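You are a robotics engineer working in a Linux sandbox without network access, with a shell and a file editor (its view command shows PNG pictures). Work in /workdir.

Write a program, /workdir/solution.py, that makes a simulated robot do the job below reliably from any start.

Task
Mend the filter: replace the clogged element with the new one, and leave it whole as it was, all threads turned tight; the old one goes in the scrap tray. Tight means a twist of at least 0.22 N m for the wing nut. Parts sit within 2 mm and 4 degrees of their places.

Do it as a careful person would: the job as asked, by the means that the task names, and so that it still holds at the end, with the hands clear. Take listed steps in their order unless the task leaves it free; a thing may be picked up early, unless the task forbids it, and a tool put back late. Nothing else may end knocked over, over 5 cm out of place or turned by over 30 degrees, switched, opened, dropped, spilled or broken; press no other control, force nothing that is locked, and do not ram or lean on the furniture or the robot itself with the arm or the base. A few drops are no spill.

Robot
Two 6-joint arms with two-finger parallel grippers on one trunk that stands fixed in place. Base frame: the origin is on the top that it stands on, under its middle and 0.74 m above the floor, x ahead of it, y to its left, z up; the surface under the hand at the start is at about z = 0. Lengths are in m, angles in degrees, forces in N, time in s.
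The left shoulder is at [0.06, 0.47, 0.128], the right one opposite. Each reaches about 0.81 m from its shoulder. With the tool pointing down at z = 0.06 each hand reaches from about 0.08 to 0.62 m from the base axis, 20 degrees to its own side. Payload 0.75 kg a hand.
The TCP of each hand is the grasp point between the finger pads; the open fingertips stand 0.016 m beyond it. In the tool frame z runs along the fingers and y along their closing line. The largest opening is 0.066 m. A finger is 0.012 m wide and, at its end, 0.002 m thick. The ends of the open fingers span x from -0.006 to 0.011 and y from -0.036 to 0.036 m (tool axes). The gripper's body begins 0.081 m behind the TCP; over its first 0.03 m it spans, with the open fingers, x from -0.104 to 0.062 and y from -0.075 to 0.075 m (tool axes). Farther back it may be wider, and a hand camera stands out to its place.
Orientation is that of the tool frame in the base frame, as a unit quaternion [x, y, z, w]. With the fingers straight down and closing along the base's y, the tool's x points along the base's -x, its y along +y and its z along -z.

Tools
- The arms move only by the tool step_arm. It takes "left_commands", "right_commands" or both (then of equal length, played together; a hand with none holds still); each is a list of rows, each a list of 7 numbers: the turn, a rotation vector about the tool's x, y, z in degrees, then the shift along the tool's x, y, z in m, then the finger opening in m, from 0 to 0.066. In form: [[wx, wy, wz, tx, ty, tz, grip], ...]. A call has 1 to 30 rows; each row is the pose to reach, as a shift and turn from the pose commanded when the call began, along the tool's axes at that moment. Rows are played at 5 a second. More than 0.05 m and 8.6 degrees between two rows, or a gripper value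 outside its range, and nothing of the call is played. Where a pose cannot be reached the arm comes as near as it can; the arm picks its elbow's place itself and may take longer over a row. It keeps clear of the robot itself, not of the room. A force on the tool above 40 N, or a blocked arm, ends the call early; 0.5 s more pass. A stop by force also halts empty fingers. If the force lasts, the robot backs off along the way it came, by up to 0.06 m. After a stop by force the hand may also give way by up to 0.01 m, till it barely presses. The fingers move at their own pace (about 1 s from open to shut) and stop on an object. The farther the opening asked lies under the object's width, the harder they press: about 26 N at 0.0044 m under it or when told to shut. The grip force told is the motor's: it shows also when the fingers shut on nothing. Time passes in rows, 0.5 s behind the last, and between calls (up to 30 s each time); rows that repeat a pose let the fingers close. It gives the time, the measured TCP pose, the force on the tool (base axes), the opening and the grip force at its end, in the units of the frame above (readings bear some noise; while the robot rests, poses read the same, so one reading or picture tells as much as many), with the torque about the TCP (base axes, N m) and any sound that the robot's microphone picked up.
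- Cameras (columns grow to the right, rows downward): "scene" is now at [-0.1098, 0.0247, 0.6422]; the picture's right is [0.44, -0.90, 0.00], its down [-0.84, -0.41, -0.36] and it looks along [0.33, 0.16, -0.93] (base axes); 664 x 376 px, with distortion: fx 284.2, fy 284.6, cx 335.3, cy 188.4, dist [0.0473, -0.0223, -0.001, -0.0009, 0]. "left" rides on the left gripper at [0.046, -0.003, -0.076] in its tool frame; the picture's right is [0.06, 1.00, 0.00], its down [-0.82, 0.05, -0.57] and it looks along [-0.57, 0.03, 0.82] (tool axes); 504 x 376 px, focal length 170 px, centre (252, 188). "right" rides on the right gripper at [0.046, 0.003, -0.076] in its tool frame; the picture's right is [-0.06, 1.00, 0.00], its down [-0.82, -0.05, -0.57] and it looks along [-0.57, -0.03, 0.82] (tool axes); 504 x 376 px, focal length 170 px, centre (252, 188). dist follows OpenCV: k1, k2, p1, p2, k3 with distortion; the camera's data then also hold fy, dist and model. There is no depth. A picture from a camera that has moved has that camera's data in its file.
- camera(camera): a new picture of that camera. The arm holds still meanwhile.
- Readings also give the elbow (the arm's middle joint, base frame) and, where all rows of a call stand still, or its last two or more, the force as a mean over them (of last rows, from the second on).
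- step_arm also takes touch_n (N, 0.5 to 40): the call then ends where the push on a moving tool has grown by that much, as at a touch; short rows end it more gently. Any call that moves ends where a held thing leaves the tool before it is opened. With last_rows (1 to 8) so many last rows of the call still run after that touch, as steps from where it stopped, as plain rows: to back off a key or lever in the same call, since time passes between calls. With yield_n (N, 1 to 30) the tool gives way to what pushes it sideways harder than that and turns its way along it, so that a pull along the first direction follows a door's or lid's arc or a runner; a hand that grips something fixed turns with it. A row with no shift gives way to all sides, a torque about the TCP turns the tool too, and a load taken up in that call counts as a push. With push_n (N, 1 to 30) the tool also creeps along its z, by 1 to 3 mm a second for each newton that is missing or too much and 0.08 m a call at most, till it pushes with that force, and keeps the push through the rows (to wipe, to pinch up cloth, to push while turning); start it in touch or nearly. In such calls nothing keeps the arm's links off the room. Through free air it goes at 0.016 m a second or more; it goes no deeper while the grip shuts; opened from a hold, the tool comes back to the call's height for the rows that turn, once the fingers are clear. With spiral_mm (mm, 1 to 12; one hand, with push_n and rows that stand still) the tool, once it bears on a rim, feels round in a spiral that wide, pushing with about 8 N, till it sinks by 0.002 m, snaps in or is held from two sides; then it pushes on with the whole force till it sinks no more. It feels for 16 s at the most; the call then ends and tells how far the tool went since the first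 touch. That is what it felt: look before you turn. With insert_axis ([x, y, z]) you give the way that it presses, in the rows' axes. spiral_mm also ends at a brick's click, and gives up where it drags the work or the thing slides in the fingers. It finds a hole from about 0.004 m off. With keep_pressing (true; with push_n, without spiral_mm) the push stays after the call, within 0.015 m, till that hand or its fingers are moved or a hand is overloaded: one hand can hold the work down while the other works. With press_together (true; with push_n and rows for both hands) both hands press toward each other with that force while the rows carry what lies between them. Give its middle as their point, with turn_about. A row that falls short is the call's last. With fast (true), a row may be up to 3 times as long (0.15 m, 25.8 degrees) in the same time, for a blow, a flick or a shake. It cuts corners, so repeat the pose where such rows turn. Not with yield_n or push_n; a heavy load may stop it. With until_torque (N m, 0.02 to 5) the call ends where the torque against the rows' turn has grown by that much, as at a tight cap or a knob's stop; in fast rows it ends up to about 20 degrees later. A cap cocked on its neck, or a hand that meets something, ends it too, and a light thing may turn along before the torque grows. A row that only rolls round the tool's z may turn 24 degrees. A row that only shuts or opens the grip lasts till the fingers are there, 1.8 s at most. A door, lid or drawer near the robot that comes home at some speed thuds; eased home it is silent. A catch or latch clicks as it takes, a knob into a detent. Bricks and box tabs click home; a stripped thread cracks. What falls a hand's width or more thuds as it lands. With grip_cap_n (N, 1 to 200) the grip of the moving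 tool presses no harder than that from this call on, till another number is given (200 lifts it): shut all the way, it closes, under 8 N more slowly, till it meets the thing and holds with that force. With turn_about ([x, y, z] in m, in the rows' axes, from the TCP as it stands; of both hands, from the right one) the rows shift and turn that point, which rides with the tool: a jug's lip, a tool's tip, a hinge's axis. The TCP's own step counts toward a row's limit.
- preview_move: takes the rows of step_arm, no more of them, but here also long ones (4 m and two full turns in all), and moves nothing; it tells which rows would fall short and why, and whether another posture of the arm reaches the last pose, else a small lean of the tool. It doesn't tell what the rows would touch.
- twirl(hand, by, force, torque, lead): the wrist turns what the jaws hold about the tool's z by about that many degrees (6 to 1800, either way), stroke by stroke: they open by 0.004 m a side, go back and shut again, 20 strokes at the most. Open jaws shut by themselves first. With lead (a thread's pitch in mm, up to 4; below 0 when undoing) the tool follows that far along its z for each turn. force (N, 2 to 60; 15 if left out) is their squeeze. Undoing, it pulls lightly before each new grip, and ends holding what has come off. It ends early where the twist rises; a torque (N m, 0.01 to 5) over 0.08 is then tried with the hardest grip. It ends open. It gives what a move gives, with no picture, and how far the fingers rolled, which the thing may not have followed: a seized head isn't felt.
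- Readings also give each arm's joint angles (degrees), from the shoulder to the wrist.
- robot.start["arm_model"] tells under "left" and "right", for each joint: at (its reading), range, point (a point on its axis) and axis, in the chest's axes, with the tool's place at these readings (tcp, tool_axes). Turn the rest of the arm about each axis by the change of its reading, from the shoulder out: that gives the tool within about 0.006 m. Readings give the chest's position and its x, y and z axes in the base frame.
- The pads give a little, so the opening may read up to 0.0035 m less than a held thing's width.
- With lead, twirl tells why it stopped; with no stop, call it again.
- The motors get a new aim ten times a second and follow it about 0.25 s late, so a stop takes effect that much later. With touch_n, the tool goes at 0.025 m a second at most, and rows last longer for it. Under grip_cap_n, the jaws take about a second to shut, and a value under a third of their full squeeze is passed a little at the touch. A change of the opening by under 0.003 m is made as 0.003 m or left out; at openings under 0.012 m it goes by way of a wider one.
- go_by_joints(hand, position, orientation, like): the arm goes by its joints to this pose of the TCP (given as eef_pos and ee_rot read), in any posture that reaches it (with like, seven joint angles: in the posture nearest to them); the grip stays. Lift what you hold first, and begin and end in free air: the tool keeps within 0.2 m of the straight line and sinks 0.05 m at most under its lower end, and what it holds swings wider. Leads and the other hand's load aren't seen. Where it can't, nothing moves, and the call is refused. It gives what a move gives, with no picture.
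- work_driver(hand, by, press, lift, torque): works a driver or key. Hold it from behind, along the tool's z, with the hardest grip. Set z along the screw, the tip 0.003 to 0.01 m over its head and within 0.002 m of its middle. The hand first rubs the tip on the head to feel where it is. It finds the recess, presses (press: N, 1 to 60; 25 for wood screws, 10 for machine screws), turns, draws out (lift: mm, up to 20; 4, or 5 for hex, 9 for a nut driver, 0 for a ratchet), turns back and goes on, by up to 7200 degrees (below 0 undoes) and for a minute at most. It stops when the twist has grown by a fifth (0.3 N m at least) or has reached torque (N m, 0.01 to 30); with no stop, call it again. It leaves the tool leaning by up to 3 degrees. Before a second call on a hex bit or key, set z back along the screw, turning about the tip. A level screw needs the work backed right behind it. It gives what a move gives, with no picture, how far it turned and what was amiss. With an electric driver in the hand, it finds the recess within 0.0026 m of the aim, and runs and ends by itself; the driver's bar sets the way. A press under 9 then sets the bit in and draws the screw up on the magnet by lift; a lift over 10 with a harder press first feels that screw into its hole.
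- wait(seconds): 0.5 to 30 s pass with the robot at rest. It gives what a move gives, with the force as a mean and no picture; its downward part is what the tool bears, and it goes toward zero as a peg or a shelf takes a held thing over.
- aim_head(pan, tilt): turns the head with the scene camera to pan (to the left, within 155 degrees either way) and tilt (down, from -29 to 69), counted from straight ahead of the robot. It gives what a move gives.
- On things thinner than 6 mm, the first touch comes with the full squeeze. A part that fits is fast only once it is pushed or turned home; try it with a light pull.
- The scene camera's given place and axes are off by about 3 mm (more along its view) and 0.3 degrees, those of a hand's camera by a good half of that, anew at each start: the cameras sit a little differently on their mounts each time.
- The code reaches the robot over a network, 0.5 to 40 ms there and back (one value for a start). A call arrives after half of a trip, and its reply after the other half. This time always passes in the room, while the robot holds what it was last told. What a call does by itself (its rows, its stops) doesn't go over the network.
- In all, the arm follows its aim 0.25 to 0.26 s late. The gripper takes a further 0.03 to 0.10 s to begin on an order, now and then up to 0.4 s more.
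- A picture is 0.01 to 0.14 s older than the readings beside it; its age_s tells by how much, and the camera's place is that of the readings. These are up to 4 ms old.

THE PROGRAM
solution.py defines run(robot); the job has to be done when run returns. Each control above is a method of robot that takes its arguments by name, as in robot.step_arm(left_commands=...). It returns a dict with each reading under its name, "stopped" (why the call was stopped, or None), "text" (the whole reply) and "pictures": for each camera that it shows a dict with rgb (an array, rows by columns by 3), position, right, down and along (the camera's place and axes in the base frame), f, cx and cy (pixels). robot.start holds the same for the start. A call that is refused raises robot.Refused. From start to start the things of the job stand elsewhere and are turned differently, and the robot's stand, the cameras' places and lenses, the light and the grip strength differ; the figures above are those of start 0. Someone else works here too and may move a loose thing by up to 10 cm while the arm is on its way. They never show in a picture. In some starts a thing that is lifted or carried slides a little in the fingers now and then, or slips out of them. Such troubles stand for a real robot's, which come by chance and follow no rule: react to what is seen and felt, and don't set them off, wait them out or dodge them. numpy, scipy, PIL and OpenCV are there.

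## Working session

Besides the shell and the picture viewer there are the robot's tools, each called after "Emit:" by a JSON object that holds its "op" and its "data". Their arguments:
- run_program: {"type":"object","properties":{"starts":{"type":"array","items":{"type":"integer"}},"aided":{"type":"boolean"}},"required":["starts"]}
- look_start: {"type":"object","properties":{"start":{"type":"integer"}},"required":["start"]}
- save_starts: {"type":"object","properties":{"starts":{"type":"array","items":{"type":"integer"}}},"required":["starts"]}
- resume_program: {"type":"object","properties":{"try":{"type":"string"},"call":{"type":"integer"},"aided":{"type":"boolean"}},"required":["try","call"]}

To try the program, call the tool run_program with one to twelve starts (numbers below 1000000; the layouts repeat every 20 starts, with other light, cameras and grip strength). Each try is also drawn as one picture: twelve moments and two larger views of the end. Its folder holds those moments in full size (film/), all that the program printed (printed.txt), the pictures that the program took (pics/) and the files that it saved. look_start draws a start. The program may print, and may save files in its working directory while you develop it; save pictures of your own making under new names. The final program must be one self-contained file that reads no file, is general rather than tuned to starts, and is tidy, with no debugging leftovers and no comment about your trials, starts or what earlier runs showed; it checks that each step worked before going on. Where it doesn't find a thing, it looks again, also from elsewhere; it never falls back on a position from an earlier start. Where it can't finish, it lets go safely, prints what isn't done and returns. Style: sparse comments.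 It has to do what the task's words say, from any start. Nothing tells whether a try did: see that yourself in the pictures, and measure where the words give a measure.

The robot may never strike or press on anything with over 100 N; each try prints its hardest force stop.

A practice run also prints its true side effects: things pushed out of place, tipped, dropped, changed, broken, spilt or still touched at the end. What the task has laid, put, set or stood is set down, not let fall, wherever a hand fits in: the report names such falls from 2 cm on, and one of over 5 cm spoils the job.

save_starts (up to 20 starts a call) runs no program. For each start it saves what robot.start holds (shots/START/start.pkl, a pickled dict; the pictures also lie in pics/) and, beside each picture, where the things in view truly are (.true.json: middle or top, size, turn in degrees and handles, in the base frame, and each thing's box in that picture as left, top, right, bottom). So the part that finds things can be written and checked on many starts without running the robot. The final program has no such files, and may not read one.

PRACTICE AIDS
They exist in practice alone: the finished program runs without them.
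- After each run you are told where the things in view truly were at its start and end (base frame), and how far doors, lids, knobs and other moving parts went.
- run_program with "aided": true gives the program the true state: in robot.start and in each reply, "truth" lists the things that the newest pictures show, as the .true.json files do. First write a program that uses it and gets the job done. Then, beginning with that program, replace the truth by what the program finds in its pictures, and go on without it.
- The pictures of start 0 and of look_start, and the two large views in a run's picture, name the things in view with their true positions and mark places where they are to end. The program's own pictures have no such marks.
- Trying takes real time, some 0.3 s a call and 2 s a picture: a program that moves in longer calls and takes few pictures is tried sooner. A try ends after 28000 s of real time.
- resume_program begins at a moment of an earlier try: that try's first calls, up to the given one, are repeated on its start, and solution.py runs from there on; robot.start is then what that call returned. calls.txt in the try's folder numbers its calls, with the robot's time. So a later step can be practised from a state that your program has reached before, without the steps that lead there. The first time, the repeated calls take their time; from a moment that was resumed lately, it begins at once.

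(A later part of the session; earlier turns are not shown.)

Emit:
{"op": "run_program", "data": {"starts": [800,801,802,805,806,808,810,813,814,817,819,823]}}

```text
start 800: the program ran to its end; ended at 641 s after 319 calls; force stops 0; side effects: none; picture: runs/046_start800/film.png
truly, at the start (base frame, m): new element middle [0.288, 0.066, 0.028], turned -68.0 degrees; filter cover middle [0.31, -0.07, 0.067], turned -90.0 degrees; wing nut middle [0.31, -0.07, 0.116], turned -90.0 degrees; scrap tray top [0.217, 0.201, 0.004], turned -66.0 degrees; scrap tray middle [0.217, 0.201, 0.015], turned -66.0 degrees; filter leaflet middle [0.512, -0.035, 0.133], turned -96.0 degrees; gauging probe middle [0.22, 0.42, 0.066], turned -90.0 degrees; probe slide middle [0.359, 0.482, 0.079], slid to 0.0 (shut 0.0, open 0.042)
truly, at the end (base frame, m): new element middle [0.31, -0.07, 0.062], turned -98.0 degrees; filter cover middle [0.31, -0.07, 0.067], turned -90.0 degrees; wing nut middle [0.31, -0.07, 0.116], turned -65.0 degrees; clogged element middle [0.217, 0.203, 0.032], turned -29.0 degrees; scrap tray top [0.217, 0.201, 0.004], turned -66.0 degrees; gauging probe middle [0.22, 0.42, 0.066], turned -90.0 degrees; probe slide middle [0.359, 0.482, 0.079], slid to 0.0 (shut 0.0, open 0.042); swing arm middle [0.373, 0.497, 0.08], turned to 80.0 degrees (shut 0.0, open 80.0); probe leaflet middle [0.569, 0.59, 0.133], turned -90.0 degrees; scrap tray middle [0.217, 0.201, 0.015], turned -66.0 degrees; copper test workpiece middle [0.31, 0.78, 0.008], turned -90.0 degrees
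truly, parts that move: probe slide slides from 0 (shut) to 42 (open) mm: 0 at the start, 0 to 0 on the way, 0 at the end; swing arm turns from 0 (shut) to 80 (open) degrees: 80 at the start, 80 to 80 on the way, 80 at the end

start 801: the program ran to its end; ended at 481 s after 283 calls; force stops 0; side effects: none; picture: runs/046_start801/film.png
truly, at the start (base frame, m): new element middle [0.196, -0.11, 0.028], turned 138.0 degrees; filter cover middle [0.36, -0.12, 0.067], turned -90.0 degrees; wing nut middle [0.36, -0.12, 0.116], turned -90.0 degrees; scrap tray top [0.363, 0.004, 0.004], turned 82.0 degrees; swing arm middle [0.423, 0.447, 0.08], turned to 80.0 degrees (shut 0.0, open 80.0); probe slide middle [0.409, 0.432, 0.079], slid to 0.0 (shut 0.0, open 0.042); gauging probe middle [0.27, 0.37, 0.066], turned -90.0 degrees; probe leaflet middle [0.619, 0.54, 0.133], turned -90.0 degrees; copper test workpiece middle [0.36, 0.73, 0.008], turned -90.0 degrees; filter leaflet middle [0.588, -0.115, 0.133], turned -100.0 degrees; scrap tray middle [0.363, 0.004, 0.015], turned 82.0 degrees
truly, at the end (base frame, m): filter cover middle [0.36, -0.12, 0.067], turned -89.0 degrees; wing nut middle [0.36, -0.12, 0.116], turned -69.0 degrees; clogged element middle [0.365, 0.008, 0.032], turned -74.0 degrees; scrap tray top [0.363, 0.004, 0.004], turned 82.0 degrees; gauging probe middle [0.27, 0.37, 0.066], turned -90.0 degrees; probe slide middle [0.409, 0.432, 0.079], slid to 0.0 (shut 0.0, open 0.042); swing arm middle [0.423, 0.447, 0.08], turned to 80.0 degrees (shut 0.0, open 80.0); copper test workpiece middle [0.36, 0.73, 0.008], turned -90.0 degrees; probe leaflet middle [0.619, 0.54, 0.133], turned -90.0 degrees
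truly, parts that move: swing arm turns from 0 (shut) to 80 (open) degrees: 80 at the start, 80 to 80 on the way, 80 at the end; probe slide slides from 0 (shut) to 42 (open) mm: 0 at the start, 0 to 0 on the way, 0 at the end

start 802: the program ran to its end; ended at 553 s after 322 calls; force stops 0; side effects: none; picture: runs/046_start802/film.png
truly, at the start (base frame, m): new element middle [0.099, -0.188, 0.028], turned 12.0 degrees; filter cover middle [0.26, -0.22, 0.067], turned -90.0 degrees; wing nut middle [0.26, -0.22, 0.116], turned -90.0 degrees; scrap tray top [0.155, 0.072, 0.004], turned -112.0 degrees; probe leaflet middle [0.519, 0.44, 0.133], turned -90.0 degrees; swing arm middle [0.323, 0.347, 0.08], turned to 80.0 degrees (shut 0.0, open 80.0); probe slide middle [0.309, 0.332, 0.079], slid to 0.0 (shut 0.0, open 0.042); copper test workpiece middle [0.26, 0.63, 0.008], turned -90.0 degrees; gauging probe middle [0.17, 0.27, 0.066], turned -90.0 degrees; filter leaflet middle [0.454, -0.111, 0.133], turned -92.0 degrees
truly, at the end (base frame, m): filter cover middle [0.259, -0.22, 0.067], turned -79.0 degrees; wing nut middle [0.26, -0.22, 0.116], turned -65.0 degrees; clogged element middle [0.156, 0.072, 0.032], turned -90.0 degrees; scrap tray top [0.155, 0.072, 0.004], turned -112.0 degrees; swing arm middle [0.323, 0.347, 0.08], turned to 80.0 degrees (shut 0.0, open 80.0); probe slide middle [0.309, 0.332, 0.079], slid to 0.0 (shut 0.0, open 0.042); gauging probe middle [0.17, 0.27, 0.066], turned -90.0 degrees; probe leaflet middle [0.519, 0.44, 0.133], turned -90.0 degrees; copper test workpiece middle [0.26, 0.63, 0.008], turned -90.0 degrees
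truly, parts that move: swing arm turns from 0 (shut) to 80 (open) degrees: 80 at the start, 80 to 80 on the way, 80 at the end; probe slide slides from 0 (shut) to 42 (open) mm: 0 at the start, 0 to 0 on the way, 0 at the end

start 805: the program ran to its end; ended at 469 s after 289 calls; force stops 0; side effects: none; picture: runs/046_start805/film.png
truly, at the start (base frame, m): new element middle [0.234, -0.131, 0.028], turned -164.0 degrees; filter cover middle [0.36, -0.17, 0.067], turned -90.0 degrees; wing nut middle [0.36, -0.17, 0.116], turned -90.0 degrees; scrap tray top [0.35, 0.139, 0.004], turned -55.0 degrees; swing arm middle [0.423, 0.397, 0.08], turned to 80.0 degrees (shut 0.0, open 80.0); probe slide middle [0.409, 0.382, 0.079], slid to 0.0 (shut 0.0, open 0.042); gauging probe middle [0.27, 0.32, 0.066], turned -90.0 degrees; probe leaflet middle [0.619, 0.49, 0.133], turned -90.0 degrees; copper test workpiece middle [0.36, 0.68, 0.008], turned -90.0 degrees; filter leaflet middle [0.585, -0.243, 0.133], turned -78.0 degrees; scrap tray middle [0.35, 0.139, 0.015], turned -55.0 degrees
truly, at the end (base frame, m): filter cover middle [0.36, -0.17, 0.067], turned -90.0 degrees; wing nut middle [0.36, -0.17, 0.116], turned -64.0 degrees; clogged element middle [0.35, 0.142, 0.032], turned -54.0 degrees; scrap tray top [0.35, 0.139, 0.004], turned -55.0 degrees; gauging probe middle [0.27, 0.32, 0.066], turned -90.0 degrees; probe slide middle [0.409, 0.382, 0.079], slid to 0.0 (shut 0.0, open 0.042); swing arm middle [0.423, 0.397, 0.08], turned to 80.0 degrees (shut 0.0, open 80.0); copper test workpiece middle [0.36, 0.68, 0.008], turned -90.0 degrees; probe leaflet middle [0.619, 0.49, 0.133], turned -90.0 degrees; filter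 leaflet middle [0.585, -0.243, 0.133], turned -78.0 degrees; scrap tray middle [0.35, 0.139, 0.015], turned -55.0 degrees
truly, parts that move: swing arm turns from 0 (shut) to 80 (open) degrees: 80 at the start, 80 to 80 on the way, 80 at the end; probe slide slides from 0 (shut) to 42 (open) mm: 0 at the start, 0 to 0 on the way, 0 at the end

start 806: the program ran to its end; ended at 514 s after 298 calls; force stops 0; side effects: none; picture: runs/046_start806/film.png
truly, at the start (base frame, m): new element middle [0.317, -0.024, 0.028], turned 140.0 degrees; filter cover middle [0.31, -0.12, 0.067], turned -90.0 degrees; wing nut middle [0.31, -0.12, 0.116], turned -90.0 degrees; scrap tray top [0.215, 0.08, 0.004], turned -178.0 degrees; filter leaflet middle [0.527, -0.251, 0.133], turned -87.0 degrees; scrap tray middle [0.215, 0.08, 0.015], turned -178.0 degrees; gauging probe middle [0.22, 0.37, 0.066], turned -90.0 degrees; probe slide middle [0.359, 0.432, 0.079], slid to 0.0 (shut 0.0, open 0.042); swing arm middle [0.373, 0.447, 0.08], turned to 80.0 degrees (shut 0.0, open 80.0)
truly, at the end (base frame, m): new element middle [0.31, -0.12, 0.062], turned 110.0 degrees; filter cover middle [0.31, -0.12, 0.067], turned -90.0 degrees; wing nut middle [0.31, -0.12, 0.116], turned -66.0 degrees; clogged element middle [0.216, 0.081, 0.032], turned -118.0 degrees; scrap tray top [0.215, 0.08, 0.004], turned -178.0 degrees; probe slide middle [0.359, 0.432, 0.079], slid to 0.0 (shut 0.0, open 0.042); swing arm middle [0.373, 0.447, 0.08], turned to 80.0 degrees (shut 0.0, open 80.0); gauging probe middle [0.22, 0.37, 0.066], turned -90.0 degrees; probe leaflet middle [0.569, 0.54, 0.133], turned -90.0 degrees; copper test workpiece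 middle [0.31, 0.73, 0.008], turned -90.0 degrees; filter leaflet middle [0.527, -0.251, 0.133], turned -87.0 degrees
truly, parts that move: probe slide slides from 0 (shut) to 42 (open) mm: 0 at the start, 0 to 0 on the way, 0 at the end; swing arm turns from 0 (shut) to 80 (open) degrees: 80 at the start, 80 to 80 on the way, 80 at the end

start 808: the program ran to its end; ended at 500 s after 300 calls; force stops 0; side effects: none; picture: runs/046_start808/film.png
truly, at the start (base frame, m): new element middle [0.1, -0.13, 0.028], turned 159.0 degrees; filter cover middle [0.26, -0.17, 0.067], turned -90.0 degrees; wing nut middle [0.26, -0.17, 0.116], turned -90.0 degrees; scrap tray top [0.259, 0.008, 0.004], turned -77.0 degrees; swing arm middle [0.323, 0.397, 0.08], turned to 80.0 degrees (shut 0.0, open 80.0); probe leaflet middle [0.519, 0.49, 0.133], turned -90.0 degrees; probe slide middle [0.309, 0.382, 0.079], slid to 0.0 (shut 0.0, open 0.042); gauging probe middle [0.17, 0.32, 0.066], turned -90.0 degrees; copper test workpiece middle [0.26, 0.68, 0.008], turned -90.0 degrees; filter leaflet middle [0.505, -0.18, 0.133], turned -88.0 degrees
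truly, at the end (base frame, m): filter cover middle [0.26, -0.17, 0.067], turned -89.0 degrees; wing nut middle [0.26, -0.17, 0.116], turned -63.0 degrees; clogged element middle [0.258, 0.008, 0.032], turned -91.0 degrees; scrap tray top [0.259, 0.008, 0.004], turned -77.0 degrees; swing arm middle [0.323, 0.397, 0.08], turned to 80.0 degrees (shut 0.0, open 80.0); probe slide middle [0.309, 0.382, 0.079], slid to 0.0 (shut 0.0, open 0.042); gauging probe middle [0.17, 0.32, 0.066], turned -90.0 degrees; probe leaflet middle [0.519, 0.49, 0.133], turned -90.0 degrees; copper test workpiece middle [0.26, 0.68, 0.008], turned -90.0 degrees; filter leaflet middle [0.505, -0.18, 0.133], turned -88.0 degrees
truly, parts that move: swing arm turns from 0 (shut) to 80 (open) degrees: 80 at the start, 80 to 80 on the way, 80 at the end; probe slide slides from 0 (shut) to 42 (open) mm: 0 at the start, 0 to 0 on the way, 0 at the end

start 810: the program ran to its end; ended at 510 s after 296 calls; force stops 0; side effects: none; picture: runs/046_start810/film.png
truly, at the start (base frame, m): new element middle [0.122, -0.027, 0.028], turned -24.0 degrees; filter cover middle [0.31, -0.07, 0.067], turned -90.0 degrees; wing nut middle [0.31, -0.07, 0.116], turned -90.0 degrees; scrap tray top [0.207, 0.196, 0.004], turned -58.0 degrees; filter leaflet middle [0.534, 0.001, 0.133], turned -96.0 degrees; scrap tray middle [0.207, 0.196, 0.015], turned -58.0 degrees; gauging probe middle [0.22, 0.42, 0.066], turned -90.0 degrees; probe slide middle [0.359, 0.482, 0.079], slid to 0.0 (shut 0.0, open 0.042); swing arm middle [0.373, 0.497, 0.08], turned to 80.0 degrees (shut 0.0, open 80.0)
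truly, at the end (base frame, m): filter cover middle [0.31, -0.07, 0.067], turned -90.0 degrees; wing nut middle [0.31, -0.07, 0.116], turned -68.0 degrees; clogged element middle [0.21, 0.197, 0.032], turned -31.0 degrees; scrap tray top [0.207, 0.196, 0.004], turned -58.0 degrees; gauging probe middle [0.22, 0.42, 0.066], turned -90.0 degrees; probe slide middle [0.359, 0.482, 0.079], slid to 0.0 (shut 0.0, open 0.042); swing arm middle [0.373, 0.497, 0.08], turned to 80.0 degrees (shut 0.0, open 80.0); probe leaflet middle [0.569, 0.59, 0.133], turned -90.0 degrees; scrap tray middle [0.207, 0.196, 0.015], turned -58.0 degrees; copper test workpiece middle [0.31, 0.78, 0.008], turned -90.0 degrees
truly, parts that move: probe slide slides from 0 (shut) to 42 (open) mm: 0 at the start, 0 to 0 on the way, 0 at the end; swing arm turns from 0 (shut) to 80 (open) degrees: 80 at the start, 80 to 80 on the way, 80 at the end

start 813: the program ran to its end; ended at 560 s after 334 calls; force stops 0; side effects: none; picture: runs/046_start813/film.png
truly, at the start (base frame, m): new element middle [0.235, 0.067, 0.028], turned 117.0 degrees; filter cover middle [0.31, -0.07, 0.067], turned -90.0 degrees; wing nut middle [0.31, -0.07, 0.116], turned -90.0 degrees; scrap tray top [0.249, 0.207, 0.004], turned -104.0 degrees; scrap tray middle [0.249, 0.207, 0.015], turned -104.0 degrees; gauging probe middle [0.22, 0.42, 0.066], turned -90.0 degrees; probe slide middle [0.359, 0.482, 0.079], slid to 0.0 (shut 0.0, open 0.042); swing arm middle [0.373, 0.497, 0.08], turned to 80.0 degrees (shut 0.0, open 80.0); filter leaflet middle [0.517, -0.103, 0.133], turned -81.0 degrees
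truly, at the end (base frame, m): new element middle [0.309, -0.07, 0.062], turned 57.0 degrees; filter cover middle [0.31, -0.07, 0.067], turned -86.0 degrees; wing nut middle [0.31, -0.07, 0.116], turned -66.0 degrees; clogged element middle [0.25, 0.209, 0.032], turned -59.0 degrees; scrap tray top [0.249, 0.207, 0.004], turned -104.0 degrees; gauging probe middle [0.22, 0.42, 0.066], turned -90.0 degrees; probe slide middle [0.359, 0.482, 0.079], slid to 0.0 (shut 0.0, open 0.042); swing arm middle [0.373, 0.497, 0.08], turned to 80.0 degrees (shut 0.0, open 80.0); probe leaflet middle [0.569, 0.59, 0.133], turned -90.0 degrees; scrap tray middle [0.249, 0.207, 0.015], turned -104.0 degrees; copper test workpiece middle [0.31, 0.78, 0.008], turned -90.0 degrees
truly, parts that move: probe slide slides from 0 (shut) to 42 (open) mm: 0 at the start, 0 to 0 on the way, 0 at the end; swing arm turns from 0 (shut) to 80 (open) degrees: 80 at the start, 80 to 80 on the way, 80 at the end

start 814: the program ran to its end; ended at 484 s after 289 calls; force stops 0; side effects: none; picture: runs/046_start814/film.png
truly, at the start (base frame, m): new element middle [0.178, -0.023, 0.028], turned 67.0 degrees; filter cover middle [0.31, -0.12, 0.067], turned -90.0 degrees; wing nut middle [0.31, -0.12, 0.116], turned -90.0 degrees; scrap tray top [0.43, 0.111, 0.004], turned -106.0 degrees; filter leaflet middle [0.554, -0.216, 0.133], turned -94.0 degrees; scrap tray middle [0.43, 0.111, 0.015], turned -106.0 degrees; gauging probe middle [0.22, 0.37, 0.066], turned -90.0 degrees; probe slide middle [0.359, 0.432, 0.079], slid to 0.0 (shut 0.0, open 0.042); swing arm middle [0.373, 0.447, 0.08], turned to 80.0 degrees (shut 0.0, open 80.0)
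truly, at the end (base frame, m): new element middle [0.31, -0.119, 0.062], turned 66.0 degrees; filter cover middle [0.31, -0.12, 0.067], turned -91.0 degrees; wing nut middle [0.31, -0.12, 0.116], turned -66.0 degrees; clogged element middle [0.425, 0.109, 0.032], turned -119.0 degrees; scrap tray top [0.43, 0.111, 0.004], turned -106.0 degrees; probe slide middle [0.359, 0.432, 0.079], slid to 0.0 (shut 0.0, open 0.042); swing arm middle [0.373, 0.447, 0.08], turned to 80.0 degrees (shut 0.0, open 80.0); gauging probe middle [0.22, 0.37, 0.066], turned -90.0 degrees; probe leaflet middle [0.569, 0.54, 0.133], turned -90.0 degrees; copper test workpiece middle [0.31, 0.73, 0.008], turned -90.0 degrees; filter leaflet middle [0.554, -0.216, 0.133], turned -94.0 degrees
truly, parts that move: probe slide slides from 0 (shut) to 42 (open) mm: 0 at the start, 0 to 0 on the way, 0 at the end; swing arm turns from 0 (shut) to 80 (open) degrees: 80 at the start, 80 to 80 on the way, 80 at the end

start 817: the program ran to its end; ended at 489 s after 287 calls; force stops 0; side effects: none; picture: runs/046_start817/film.png
truly, at the start (base frame, m): new element middle [0.33, -0.227, 0.028], turned -105.0 degrees; filter cover middle [0.31, -0.12, 0.067], turned -90.0 degrees; wing nut middle [0.31, -0.12, 0.116], turned -90.0 degrees; scrap tray top [0.307, 0.106, 0.004], turned -121.0 degrees; filter leaflet middle [0.532, -0.225, 0.133], turned -95.0 degrees; scrap tray middle [0.307, 0.106, 0.015], turned -121.0 degrees; gauging probe middle [0.22, 0.37, 0.066], turned -90.0 degrees; probe slide middle [0.359, 0.432, 0.079], slid to 0.0 (shut 0.0, open 0.042); swing arm middle [0.373, 0.447, 0.08], turned to 80.0 degrees (shut 0.0, open 80.0)
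truly, at the end (base frame, m): new element middle [0.31, -0.121, 0.062], turned -106.0 degrees; filter cover middle [0.31, -0.121, 0.067], turned -89.0 degrees; wing nut middle [0.31, -0.12, 0.116], turned -66.0 degrees; clogged element middle [0.305, 0.105, 0.032], turned -90.0 degrees; scrap tray top [0.307, 0.106, 0.004], turned -121.0 degrees; probe slide middle [0.359, 0.432, 0.079], slid to 0.0 (shut 0.0, open 0.042); swing arm middle [0.373, 0.447, 0.08], turned to 80.0 degrees (shut 0.0, open 80.0); gauging probe middle [0.22, 0.37, 0.066], turned -90.0 degrees; probe leaflet middle [0.569, 0.54, 0.133], turned -90.0 degrees; copper test workpiece middle [0.31, 0.73, 0.008], turned -90.0 degrees; filter leaflet middle [0.532, -0.225, 0.133], turned -95.0 degrees
truly, parts that move: probe slide slides from 0 (shut) to 42 (open) mm: 0 at the start, 0 to 0 on the way, 0 at the end; swing arm turns from 0 (shut) to 80 (open) degrees: 80 at the start, 80 to 80 on the way, 80 at the end

start 819: the program ran to its end; ended at 488 s after 289 calls; force stops 0; side effects: none; picture: runs/046_start819/film.png
truly, at the start (base frame, m): new element middle [0.124, -0.135, 0.028], turned 96.0 degrees; filter cover middle [0.26, -0.17, 0.067], turned -90.0 degrees; wing nut middle [0.26, -0.17, 0.116], turned -90.0 degrees; scrap tray top [0.249, 0.108, 0.004], turned -82.0 degrees; swing arm middle [0.323, 0.397, 0.08], turned to 80.0 degrees (shut 0.0, open 80.0); probe slide middle [0.309, 0.382, 0.079], slid to 0.0 (shut 0.0, open 0.042); gauging probe middle [0.17, 0.32, 0.066], turned -90.0 degrees; probe leaflet middle [0.519, 0.49, 0.133], turned -90.0 degrees; filter leaflet middle [0.482, -0.176, 0.133], turned -79.0 degrees; copper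 test workpiece middle [0.26, 0.68, 0.008], turned -90.0 degrees
truly, at the end (base frame, m): filter cover middle [0.261, -0.17, 0.067], turned -90.0 degrees; wing nut middle [0.26, -0.17, 0.116], turned -65.0 degrees; clogged element middle [0.247, 0.106, 0.032], turned -78.0 degrees; scrap tray top [0.249, 0.108, 0.004], turned -82.0 degrees; swing arm middle [0.323, 0.397, 0.08], turned to 80.0 degrees (shut 0.0, open 80.0); probe slide middle [0.309, 0.382, 0.079], slid to 0.0 (shut 0.0, open 0.042); gauging probe middle [0.17, 0.32, 0.066], turned -90.0 degrees; probe leaflet middle [0.519, 0.49, 0.133], turned -90.0 degrees; copper test workpiece middle [0.26, 0.68, 0.008], turned -90.0 degrees; filter leaflet middle [0.482, -0.176, 0.133], turned -79.0 degrees
truly, parts that move: swing arm turns from 0 (shut) to 80 (open) degrees: 80 at the start, 80 to 80 on the way, 80 at the end; probe slide slides from 0 (shut) to 42 (open) mm: 0 at the start, 0 to 0 on the way, 0 at the end

start 823: the program ran to its end; ended at 538 s after 317 calls; force stops 0; side effects: none; picture: runs/046_start823/film.png
truly, at the start (base frame, m): new element middle [0.404, 0.043, 0.028], turned 153.0 degrees; filter cover middle [0.36, -0.12, 0.067], turned -90.0 degrees; wing nut middle [0.36, -0.12, 0.116], turned -90.0 degrees; scrap tray top [0.218, 0.115, 0.004], turned -50.0 degrees; scrap tray middle [0.218, 0.115, 0.015], turned -50.0 degrees; filter leaflet middle [0.586, -0.069, 0.133], turned -90.0 degrees; gauging probe middle [0.27, 0.37, 0.066], turned -90.0 degrees; probe slide middle [0.409, 0.432, 0.079], slid to 0.0 (shut 0.0, open 0.042)
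truly, at the end (base frame, m): new element middle [0.36, -0.12, 0.062], turned 153.0 degrees; filter cover middle [0.36, -0.119, 0.067], turned -87.0 degrees; wing nut middle [0.36, -0.12, 0.116], turned -63.0 degrees; clogged element middle [0.219, 0.117, 0.032], turned -30.0 degrees; scrap tray top [0.218, 0.115, 0.004], turned -50.0 degrees; gauging probe middle [0.27, 0.37, 0.066], turned -90.0 degrees; probe slide middle [0.409, 0.432, 0.079], slid to 0.0 (shut 0.0, open 0.042); swing arm middle [0.423, 0.447, 0.08], turned to 80.0 degrees (shut 0.0, open 80.0); copper test workpiece middle [0.36, 0.73, 0.008], turned -90.0 degrees; probe leaflet middle [0.619, 0.54, 0.133], turned -90.0 degrees
truly, parts that move: probe slide slides from 0 (shut) to 42 (open) mm: 0 at the start, 0 to 0 on the way, 0 at the end; swing arm turns from 0 (shut) to 80 (open) degrees: 80 at the start, 80 to 80 on the way, 80 at the end
```

```bash
cd /workdir && ./rep 046
```

```text
== 046_start800 mount 0.77 [ cal 5.163 pulls 0 0 -0 12  twist  0.07 -0.19  0.49] 0.12 [319] The filter is mended a
[199] Trouble: the cover isn't where it was.
== 046_start801 mount 0.863  cal 5.222 pulls -0 13  twist 0.06 0.33 0.57] 0.12 [283] The filter is mended a
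== 046_start802 mount 0.918  cal 3.572 pulls 0 -0 -0 0 14  twist 0.   0.01 0.46] 0.12 [322] The filter is mended a
[89] sound: heard thud
[90] Trouble: the wing nut slipped out of the fingers.
[101] Trouble: the cover slipped out of the fingers.
== 046_start805 mount 0.851  cal 3.8 pulls 0 -0 -0 -0 13  twist 0.04 0.24 0.51] 0.12 [289] The filter is mended a
== 046_start806 mount 0.819  cal 5.814 pulls 0 12  twist  0.06 -0.03  0.5 ] 0.125 [298] The filter is mended a
[161] Trouble: the collar slipped out of the fingers.
== 046_start808 mount 0.87 [ cal 3.868 pulls 0 15  twist  0.17 -0.09  0.5 ] 0.15 [300] The filter is mended a
== 046_start810 mount 0.821  cal 5.118 pulls -0 0 15  twist -0.28  0.05  0.54] 0.14 [296] The filter is mended a
== 046_start813 mount 0.857  cal 4.259 pulls -0 -0 0 0 0 12  twist 0.13 0.25 0.49] 0.145 [334] The filter is mended a
== 046_start814 mount 0.833  cal 3.958 pulls -0 -0 -0 0 12  twist 0.11 0.04 0.48] 0.13 [289] The filter is mended a
== 046_start817 mount 0.856  cal 6.057 pulls 0 12  twist -0.05 -0.11  0.58] 0.14 [287] The filter is mended a
== 046_start819 mount 0.832  cal 3.326 pulls -0 -0 0 0 14  twist  0.01 -0.05  0.47] 0.11 [289] The filter is mended a
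== 046_start823 mount 0.811  cal 5.343 pulls -0 0 13  twist -0.11  0.01  0.5 ] 0.14 [317] The filter is mended a
[112] Trouble: the collar slipped out of the fingers.
```

View /workdir/runs/046_start800/film.png

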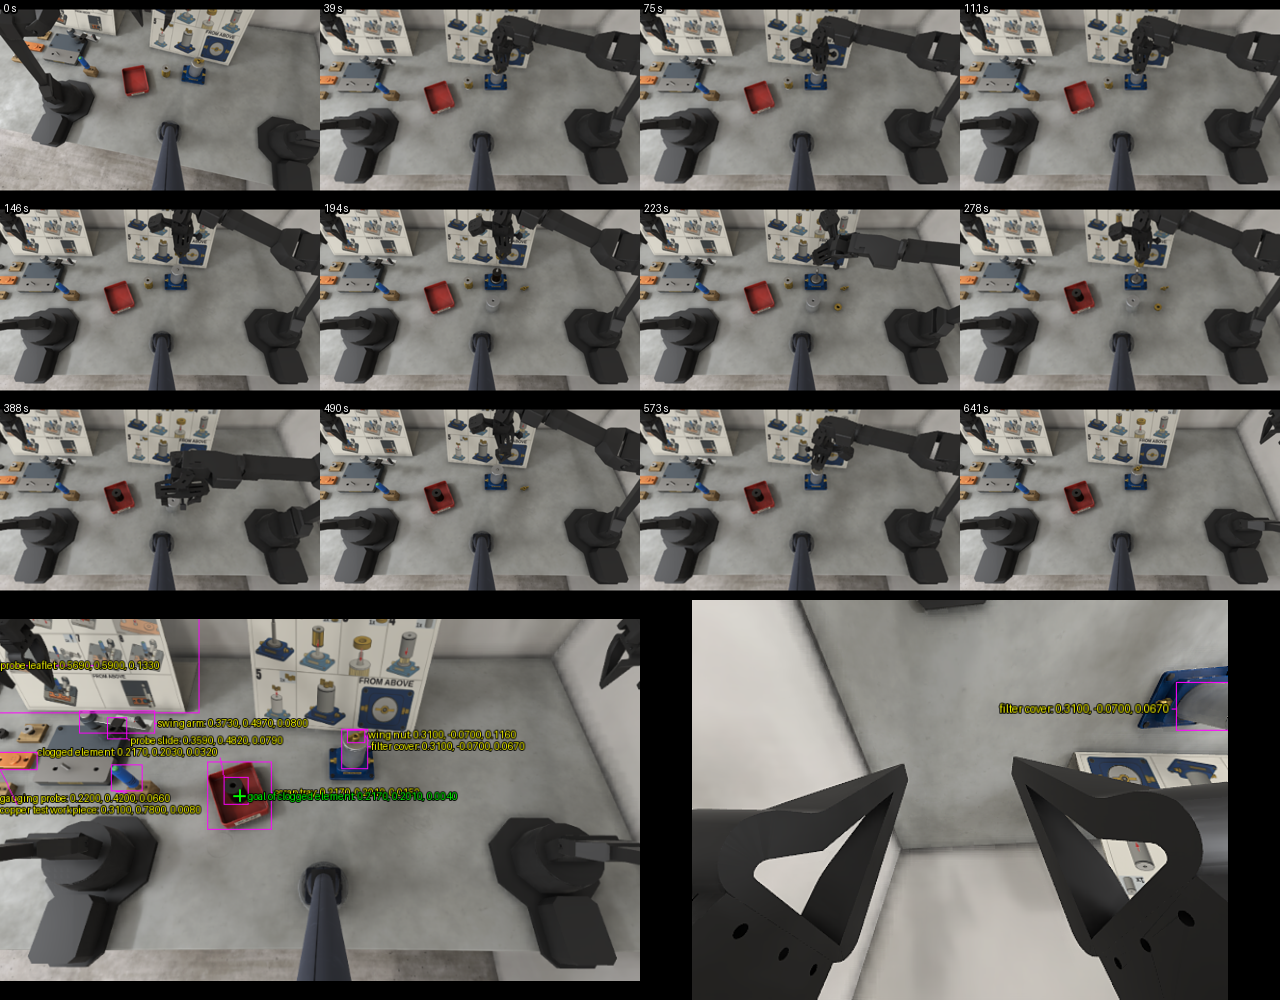

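```bash
cd /workdir && awk '/^\[(19[0-9]|20[0-9]|21[0-9]|22[0-9])\]/' runs/046_start800/out.txt | cut -c1-220; grep -n "park" runs/046_start800/out.txt; ls runs/046_start800/pics | sed -n 1,200p | tr '\n' ' '
```

```text
[190]   lowered [-0.43 -0.18 -7.19] [0.9, 1.0, 3.2]
[191]   lowered [-0.33  0.01 -1.63] [0.2, 0.9, 11.2]
[195]   on rod collar 0.79 0.65 [-0.65 -0.99 89.03 -0.01  0.   -0.  ]
[196] == 14 321.7 417.069
[197] survey scrap tray (0.749744784813492, array([ 0.05, -0.47,  0.34]))
[197] survey wing nut (0.6662539396455711, array([-1.18, -0.83, -0.06]))
[197] survey cover (0.4419281051790876, array([-2.44,  0.68,  0.03]))
[197] survey clogged element (0.8681895912036528, array([ 0.63,  2.23, -0.05]))
[199] Trouble: the cover isn't where it was.
[199] == 15t 325.6 424.121
[204]   search cover [(0.3723537016188361, 0.3221352696418762, np.float64(0.0), array([ 35.19,  12.3 ,  28.49,  90.64, -14.4 , -13.99])), None]
[206]   search cover [(0.6033842877770338, 0.5048298239707947, np.float64(0.0), array([167.79, -47.38,   0.43,  -2.17,  -0.12,   0.  ])), None]
[208]   search cover [(0.4820788698821474, 0.360456645488739, np.float64(0.0), array([170.06, -46.95,   0.26,   0.66,  -0.28,  -0.  ])), (0.3248357075486321, 0.32334592938423157, np.float64(0.09999999999999999), array([3
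[208] == 16 388.4 554.875
[209] survey scrap tray (0.7474624555325768, array([-0.26,  0.48,  0.36]))
[209] survey wing nut None
[209] survey clogged element (0.8700593371186114, array([ 0.69,  2.15, -0.11]))
[209] survey cover None
[211]   seen cover 0.55 0.34 [ 1.24 -0.26  0.  ] [169.18 -47.23   0.81  -1.56  -0.35  -0.  ]
[213]   seen cover 0.73 0.65 [-1.04 63.65  0.  ] [167.52  17.54   1.23   0.09   0.57  -0.  ]
[213] == 17 439.7 631.533
[214] survey scrap tray (0.7515409602157928, array([-0.21,  0.61,  0.33]))
[214] survey wing nut None
[214] survey clogged element (0.8728533318069245, array([ 0.73,  2.21, -0.13]))
[214] survey cover None
[216]   seen cover 0.72 0.54 [-0.75 -0.52  0.  ] [167.21  16.4   -0.54  -0.83  -0.08   0.  ]
[218]   seen cover 0.75 0.66 [0.89 0.86 0.  ] [168.34  16.88  -0.41  -1.38  -0.42   0.  ]
[220]   closed cover 0.055 0.056 [ 0.09 -0.52 65.26]
[221] == 18 472.5 655.621
[223]   load cover 0.65 [ 0.46  0.22 -0.59 -0.18  0.5  -0.  ] 0.73 [ 1.71  0.06 -1.33 -0.52 -0.58  0.  ]
[224]   aimed [ -0.25  -0.67 122.76] [-0.5   0.31 -0.16]
[225]   lowered [ 0.07 -0.74 -3.35] [1.8, 1.5, 2.4]
[226]   lowered [-1.13  1.4   0.41] [2.3, 1.9, 6.8]
59:[93] park wing nut [ 0.27 -0.21  0.  ] -255.0 0.0 0.195
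70:[107] park cover [ 0.17 -0.05  0.  ] 90.0 0.0 0.266
81:[122] park collar [ 0.17 -0.17  0.  ] -225.001 -0.0 -0.497
117:[152] park new element [ 0.31 -0.31  0.  ] 30.005 0.0 14.827
000_left.json 000_left.png 000_right.json 000_right.png 000_scene.json 000_scene.png 004_scene.json 004_scene.png 007_right.json 007_right.png 008_right.json 008_right.png 010_right.json 010_right.png 013_right.json 013_right.png 015_right.json 015_right.png 018_right.json 018_right.png 021_right.json 021_right.png 029_right.json 029_right.png 045_right.json 045_right.png 068_right.json 068_right.png 096_right.json 096_right.png 115_scene.json 115_scene.png 117_right.json 117_right.png 125_right.json 125_right.png 131_scene.json 131_scene.png 133_right.json 133_right.png 140_right.json 140_right.png 148_scene.json 148_scene.png 150_right.json 150_right.png 156_scene.json 156_scene.png 158_right.json 158_right.png 165_scene.json 165_scene.png 167_right.json 167_right.png 173_scene.json 173_scene.png 175_right.json 175_right.png 177_right.json 177_right.png 182_scene.json 182_scene.png 184_right.json 184_right.png 189_scene.json 189_scene.png 191_right.json 191_right.png 193_right.json 193_right.png 199_right.json 199_right.png 207_right.json 207_right.png 210_scene.json 210_scene.png 212_right.json 212_right.png 214_right.json 214_right.png 219_right.json 219_right.png 228_right.json 228_right.png 230_scene.json 230_scene.png 232_right.json 232_right.png 237_right.json 237_right.png 240_right.json 240_right.png 243_right.json 243_right.png 244_scene.json 244_scene.png 246_right.json 246_right.png 248_right.json 248_right.png 249_scene.json 249_scene.png 251_right.json 251_right.png 253_right.json 253_right.png 258_right.json 258_right.png 266_right.json 266_right.png 268_scene.json 268_scene.png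 270_right.json 270_right.png 272_right.json 272_right.png 277_right.json 277_right.png 287_right.json 287_right.png 299_right.json 299_right.png 312_right.json 312_right.png 325_right.json 325_right.png 337_right.json 337_right.png 345_right.json 345_right.png 356_right.json 356_right.png 359_scene.json 359_scene.png 
```

```bash
cd /workdir && W=200 ./o 046_start802 'pull|Trouble|on rod|search|closed|seen|sound|park' | sed -n 1,60p; cat dev/rp.py; cat dev/mont.py
```

```text
[15] on rod wing nut 0.61 0.92 [ -0.46 0.22 106.14 0.01 -0.03 90.1 ]
[18] on rod wing nut 0.59 0.87 [ -0.63 -0.07 106.06 0.09 0.09 90.32]
[19] closed wing nut 0.016 0.017 [-0.29 -0.77 17.42]
[24] on rod wing nut 0.58 0.96 [ -0.73 -0.16 106.35 -0.03 0.02 89.84]
[25] closed wing nut 0.016 0.017 [-0.11 -0.94 20.82]
[31] closed wing nut 0.016 0.017 [ 1.77 0.28 18.05]
[36] on rod wing nut 0.67 0.98 [ -0.68 -0.35 107.95 -0.05 0.01 88.15]
[38] closed wing nut 0.016 0.017 [-0.42 -1.05 20.24]
[44] closed wing nut 0.016 0.017 [ 1.25 0.23 17.31]
[49] closed wing nut 0.016 0.017 [-1.7 0.06 20.63]
[54] on rod wing nut 0.74 0.95 [ -0.56 -0.07 110.05 -0.13 -0.07 86.49]
[56] closed wing nut 0.016 0.017 [ 0.15 -0.7 18.43]
[59] pull 3.7 0.0 [-0.4 0.8 -0.8]
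[63] closed wing nut 0.016 0.017 [-0.49 -0.29 18.81]
[66] pull 0.9 -0.004 [-1.1 1.2 -0.8]
[70] closed wing nut 0.016 0.017 [ 1.03 0.02 19.38]
[73] pull 5.2 -0.0 [-0.6 -0.2 -0.2]
[77] on rod wing nut 0.77 0.95 [ -0.46 -0.4 111.85 0.02 0.06 85.5 ]
[78] closed wing nut 0.016 0.017 [ 0.17 -0.52 20.02]
[79] pull -0.2 0.0 [ 0.1 0.6 -10.2]
[84] closed wing nut 0.016 0.017 [ 1.05 0.12 18.11]
[86] pull 6.5 13.965 [-0.2 0. -3.9]
[88] park wing nut [ 0.22 -0.08 0. ] 90.0 0.0 0.131
[89] sound: heard thud
[90] Trouble: the wing nut slipped out of the fingers.
[95] search wing nut [(0.722, 0.958, (0.0), ([302.29, -85.31, 0.15, 0.41, -0.13, 81.87])), None]
[97] on rod cover 0.87 0.81 [-0.22 -0.14 27.37 -0.25 0.25 0. ]
[99] closed cover 0.055 0.056 [-1.34 -0.85 68.66]
[101] Trouble: the cover slipped out of the fingers.
[106] on rod cover 0.88 0.84 [-0.2 0.27 27.2 -0.17 0.2 0. ]
[108] on rod cover 0.85 0.82 [-0.42 0.34 27.25 -0.19 0.27 0. ]
[110] closed cover 0.055 0.056 [ 0.25 -0.34 70.19]
[113] park cover [ 0.18 -0.1 0. ] 89.999 0.0 0.293
[121] on rod collar 0.86 0.65 [ 0.19 -0.7 89.96 0.04 0.01 0. ]
[124] closed collar 0.033 0.033 [-0.52 0.34 18.63]
[127] park collar [ 0.3 -0.4 0. ] 90.0 -0.0 -0.321
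[136] on rod clogged element 0.63 0.78 [ 0.04 0.09 32.83 -0.06 -0.14 -0. ]
[140] closed clogged element 0.04 0.04 [ 1.13 0.43 49.74]
[153] seen new element 0.71 0.73 [-0.71 -0.16 0. ] [ 97.14 -184.35 -0.15 0.08 0. -0. ]
[155] seen new element 0.72 0.63 [-0.75 0.36 0. ] [ 96.35 -183.97 -1.07 0.11 0.08 0. ]
[157] closed new element 0.04 0.04 [-1.2 0.81 49.94]
[169] on rod new element 0.76 0.78 [ 0.05 0.67 33.92 0.22 -0.04 -0. ]
[173] seen collar 0.86 0.82 [-0.04 -0.07 0. ] [ 299.24 -395.65 -0.47 0.03 -0. -0. ]
[175] seen collar 0.83 0.74 [-0.48 -0.01 0. ] [ 298.77 -395.67 -0.98 0.01 -0.01 0. ]
[177] closed collar 0.033 0.033 [-0.27 -0.46 15.82]
[187] on rod collar 0.83 0.63 [-0.26 -0.34 89.64 0.03 -0.01 0. ]
[191] seen cover 0.8 0.61 [-1.83 2.36 0. ] [177.51 -93.24 -1.16 -0.01 -0.1 0. ]
[193] seen cover 0.75 0.69 [ 0.29 -0.11 0. ] [177.63 -93.28 -0.25 0.08 0.16 0. ]
[196] closed cover 0.055 0.056 [-0.41 -0.53 67.96]
[209] on rod cover 0.86 0.84 [-1.1 -0.61 26.99 -0.35 0.36 0. ]
[213] seen wing nut 0.74 0.77 [-2.51 -0.11 0. ] [300.16 -85.5 1.45 -1.43 -1.63 80.53]
[215] seen wing nut 0.78 0.96 [ 1.34 -0.19 0. ] [301.14 -85.88 -1.07 -0.88 0.87 80.44]
[221] closed wing nut 0.041 0.04 [ 0.14 0.53 13.22]
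[223] park wing nut [ 0.22 -0.08 0. ] 89.996 0.0 0.381
[232] seen wing nut 0.81 0.99 [-0.95 0.46 0. ] [218.34 -75.12 -0.26 0.03 -0.02 0.4 ]
[234] seen wing nut 0.8 0.98 [-0.76 0.09 0. ] [217.57 -75.06 -0.33 -0.12 0.01 0.16]
[236] closed wing nut 0.016 0.017 [-0.47 0.06 15.25]
[253] on rod wing nut 0.75 0.87 [ -0.16 0.08 111.49 -0.07 -0.05 71.04]
[255] closed wing nut 0.016 0.017 [ 0.01 0.69 21.49]
[260] closed wing nut 0.016 0.017 [-1.34 -0.09 18.77]
from vis import *
@functools.lru_cache(1)
def log_of(run): return pickle.load(open(f'/workdir/runs/{run}/log.pkl','rb'))
def job_at(run,call):
    """Job in the last marked state before this call, and the log."""
    d=f'/workdir/runs/{run}'; L=log_of(run)
    import re
    marks=[(int(m.group(1)),m.group(2)) for m in re.finditer(r'^\[(\d+)\] == (\S+)',open(d+'/out.txt').read(),re.M)]
    tag=[t for c,t in marks if c<=call][-1]
    s=pickle.load(open(f'{d}/state_{tag}.pkl','rb'))
    class R: start=L[0][1] if 'left' in L[0][1].get('pictures',{}) else pickle.load(open('/workdir/shots/0/start.pkl','rb'))
    job=Job(R)
    for n,(p,h,l,f) in s['things'].items(): t=getattr(job,n); t.pose,t.held,t.level,t.fallen=p,h,l,f
    job.stack=[getattr(job,n) for n in s['stack']]; job.loose=[getattr(job,n) for n in s['loose']]; job.__dict__.update(s['rest'])
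    for side,(dd,load) in s['hands'].items():
        h=getattr(job,side); h.__dict__.update(dd); h.load=getattr(job,load[0]) if load else None
    return job,L
def pic_at(job,L,call):
    o=L[call][1]
    class R:
        def camera(s,**k): return o
    if 'scene' in o['pictures']: job.robot=R(); return job.scene()
    h=job.right if 'right' in o['pictures'] else job.left
    h.robot=R(); h.read([x for n,x in L[:call] if 'right_eef_pos' in x][-1]); return h.look()
import sys
from PIL import Image, ImageDraw
def mont(files,out='/workdir/v.png',cols=3,scale=1.0,crop=None,labels=None):
    ims=[Image.open(f).convert('RGB') if isinstance(f,str) else Image.fromarray(f) for f in files]
    if crop: ims=[i.crop(crop) for i in ims]
    ims=[i.resize((int(i.width*scale),int(i.height*scale)),Image.LANCZOS) for i in ims]
    w=max(i.width for i in ims); h=max(i.height for i in ims)
    cols=min(cols,len(ims))
    W=Image.new('RGB',(w*cols,h*((len(ims)+cols-1)//cols)))
    for k,i in enumerate(ims):
        l=labels[k] if labels else (files[k].split('/')[-1] if isinstance(files[k],str) else str(k))
        ImageDraw.Draw(i).text((3,3),l,fill=(255,255,0))
        W.paste(i,(w*(k%cols),h*(k//cols)))
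    W.save(out)
if __name__=='__main__':
    mont(sys.argv[3:],cols=int(sys.argv[1]),scale=float(sys.argv[2]))
```

```bash
cd /workdir && P=runs/046_start800/pics; python3 dev/mont.py 3 0.9 $P/230_scene.png $P/232_right.png $P/237_right.png $P/240_right.png $P/243_right.png $P/244_scene.png $P/246_right.png $P/248_right.png $P/251_right.png
```

```text
(no output)
```

View /workdir/v.png

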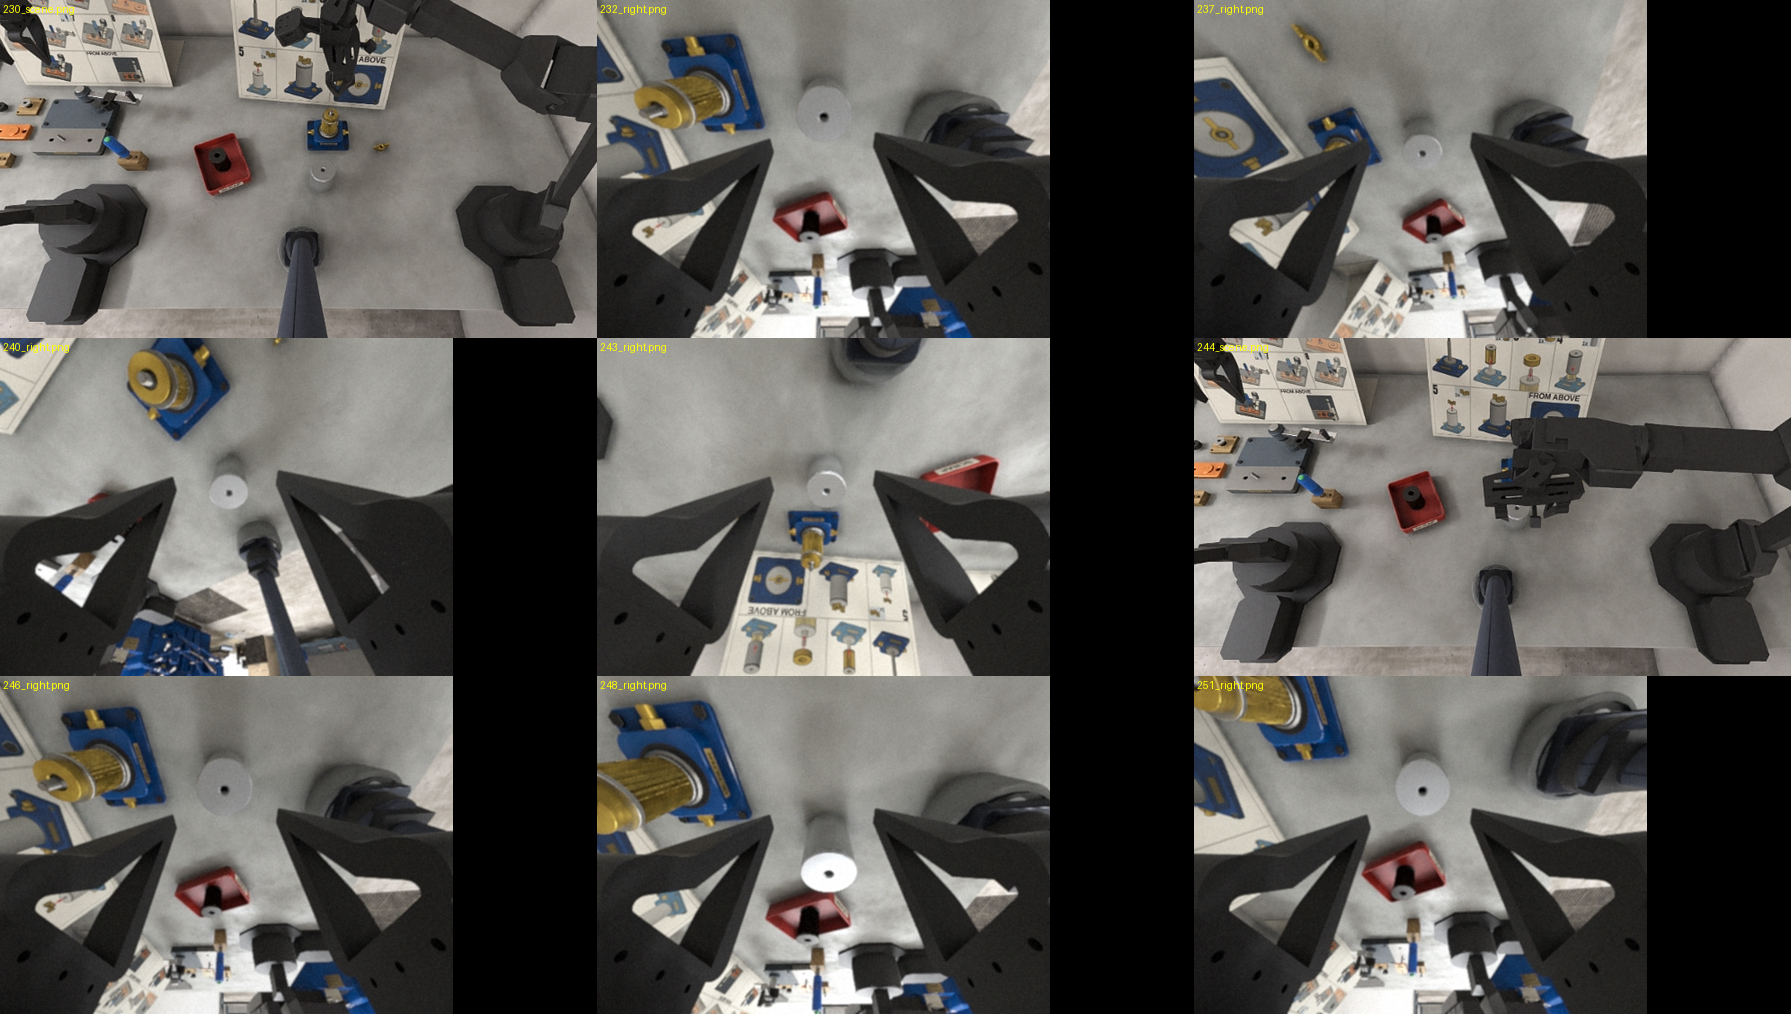

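```bash
cd /workdir && grep -h "seen cover" runs/0{3,4}*/out.txt | awk '{print $4,$5}' | sort -k2 -n | head -20; echo; grep -h "seen cover" runs/0{3,4}*/out.txt | wc -l; for p in "on rod cover" "on rod collar" "on rod wing" "on rod new" "on rod clogged"; do echo "$p"; grep -h "$p" runs/04*/out.txt | sed -E 's/.*(cover|collar|nut|element) //' | awk '{print $2}' | sort -n | head -8 | tr '\n' ' '; echo; done; for p in "seen collar" "seen wing" "seen new" "seen clogged"; do echo "$p"; grep -h "$p" runs/04*/out.txt | sed -E 's/.*(cover|collar|nut|element) //' | awk '{print $2"/"$1}' | sort -n | head -8 | tr '\n' ' '; echo; done; echo load cover;  grep -h "load cover" runs/04*/out.txt | awk '{print $4}' | sort -n | head -8 | tr '\n' ' '; cat py; cat dev/vis.py
```

```text
0.55 0.34
0.49 0.35
0.72 0.5
0.73 0.52
0.49 0.54
0.69 0.54
0.72 0.54
0.73 0.54
0.45 0.55
0.46 0.55
0.46 0.55
0.47 0.55
0.48 0.55
0.49 0.55
0.5 0.55
0.54 0.55
0.65 0.55
0.75 0.55
0.75 0.55
0.49 0.56

258
on rod cover
0.64 0.67 0.68 0.69 0.7 0.7 0.7 0.7 
on rod collar
0.53 0.55 0.55 0.55 0.56 0.56 0.56 0.58 
on rod wing
0.21 0.22 0.24 0.25 0.27 0.29 0.3 0.33 
on rod new
0.58 0.61 0.62 0.63 0.63 0.63 0.64 0.64 
on rod clogged
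0.59 0.65 0.68 0.7 0.7 0.7 0.72 0.72 
seen collar
0.68/0.79 0.68/0.83 0.69/0.8 0.69/0.83 0.69/0.83 0.69/0.84 0.71/0.82 0.71/0.82 
seen wing
0.58/0.72 0.73/0.42 0.74/0.69 0.74/0.79 0.77/0.74 0.8/0.73 0.8/0.76 0.83/0.77 
seen new
0.32/0.51 0.37/0.55 0.37/0.59 0.43/0.53 0.44/0.71 0.45/0.59 0.45/0.66 0.45/0.67 
seen clogged
0.82/0.86 0.85/0.89 
load cover
0.36 0.38 0.42 0.43 0.44 0.45 0.5 0.6 #!/bin/bash
rm -f /workdir/v.png; PYTHONPATH=/workdir/dev:/workdir:$PYTHONPATH exec python3 "$@"
import numpy as np, cv2, pickle, json, glob, sys, time
sys.path.insert(0,'/workdir/dev')
from mont import mont
np.set_printoptions(precision=2, suppress=True, linewidth=180)
for _f in ['core','models','arm','job']:
    try: exec(compile(open(f'/workdir/dev/{_f}.py').read(),f'/workdir/dev/{_f}.py','exec'))
    except FileNotFoundError: pass
def gam(a): return (255*(a/255.)**.7).astype(np.uint8)
def zoom(rgb,box,s,pts=None):
    x0,y0,x1,y1=box
    im=cv2.resize(np.ascontiguousarray(rgb[y0:y1,x0:x1]),None,fx=s,fy=s,interpolation=cv2.INTER_CUBIC)
    cols=[(0,255,0),(255,0,255),(0,255,255),(255,255,0),(255,0,0)]
    for k,P in enumerate(pts or []):
        for u,v in P:
            if np.isfinite(u) and abs(u)<5000 and abs(v)<5000: cv2.circle(im,(int(round((u-x0+.5)*s-.5)),int(round((v-y0+.5)*s-.5))),1,cols[k%5],-1)
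    return im
def loadpics(run,cam='right'):
    L=pickle.load(open(run+'/log.pkl','rb')); out=[]; last=None
    for tag,o in L:
        if 'right_eef_pos' in o: last=o
        if cam in o.get('pictures',{}): out.append((tag,o['pictures'][cam],last,o))
    return out
def toolpose(o,side='right'): return frame(o[side+'_eef_pos'],Rot.from_quat(o[side+'_ee_rot']).as_matrix())
def rawrgb(data):
    rgb=np.ascontiguousarray(data['rgb'])
    if 'dist' in data: rgb=cv2.undistort(rgb,np.array([[data['f'],0,data['cx']-.5],[0,data['fy'],data['cy']-.5],[0,0,1]]),np.array(data['dist'],float))
    return rgb
def showfit(fit,pad=8,size=380):
    uv=fit.uv; rgb=rawrgb(fit.pic.data)
    lo=np.maximum(uv.min(0)-pad,0).astype(int); hi=np.minimum(uv.max(0)+pad,rgb.shape[1::-1]).astype(int)
    good=fit.w>0.5
    return zoom(gam(rgb),(*lo,*hi),size/max(hi-lo),[uv[good],uv[~good]])
K=np.array([1000,1000,1000,1,1,1])
class Replay:
    def __init__(s,run):
        s.L=pickle.load(open(run+'/log.pkl','rb')); s.start=s.L[0][1]; s.i=0
    def __getattr__(s,n):
        def f(**k):
            s.i+=1
            if s.i>=len(s.L): raise StopIteration
            assert s.L[s.i][0]==n,(s.i,s.L[s.i][0],n)
            return s.L[s.i][1]
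        return f
FITS=[]
_init=Fit.__init__
def _logged(self,*a,**k): _init(self,*a,**k); self.args=a; FITS.append(self)
Fit.__init__=_logged
```

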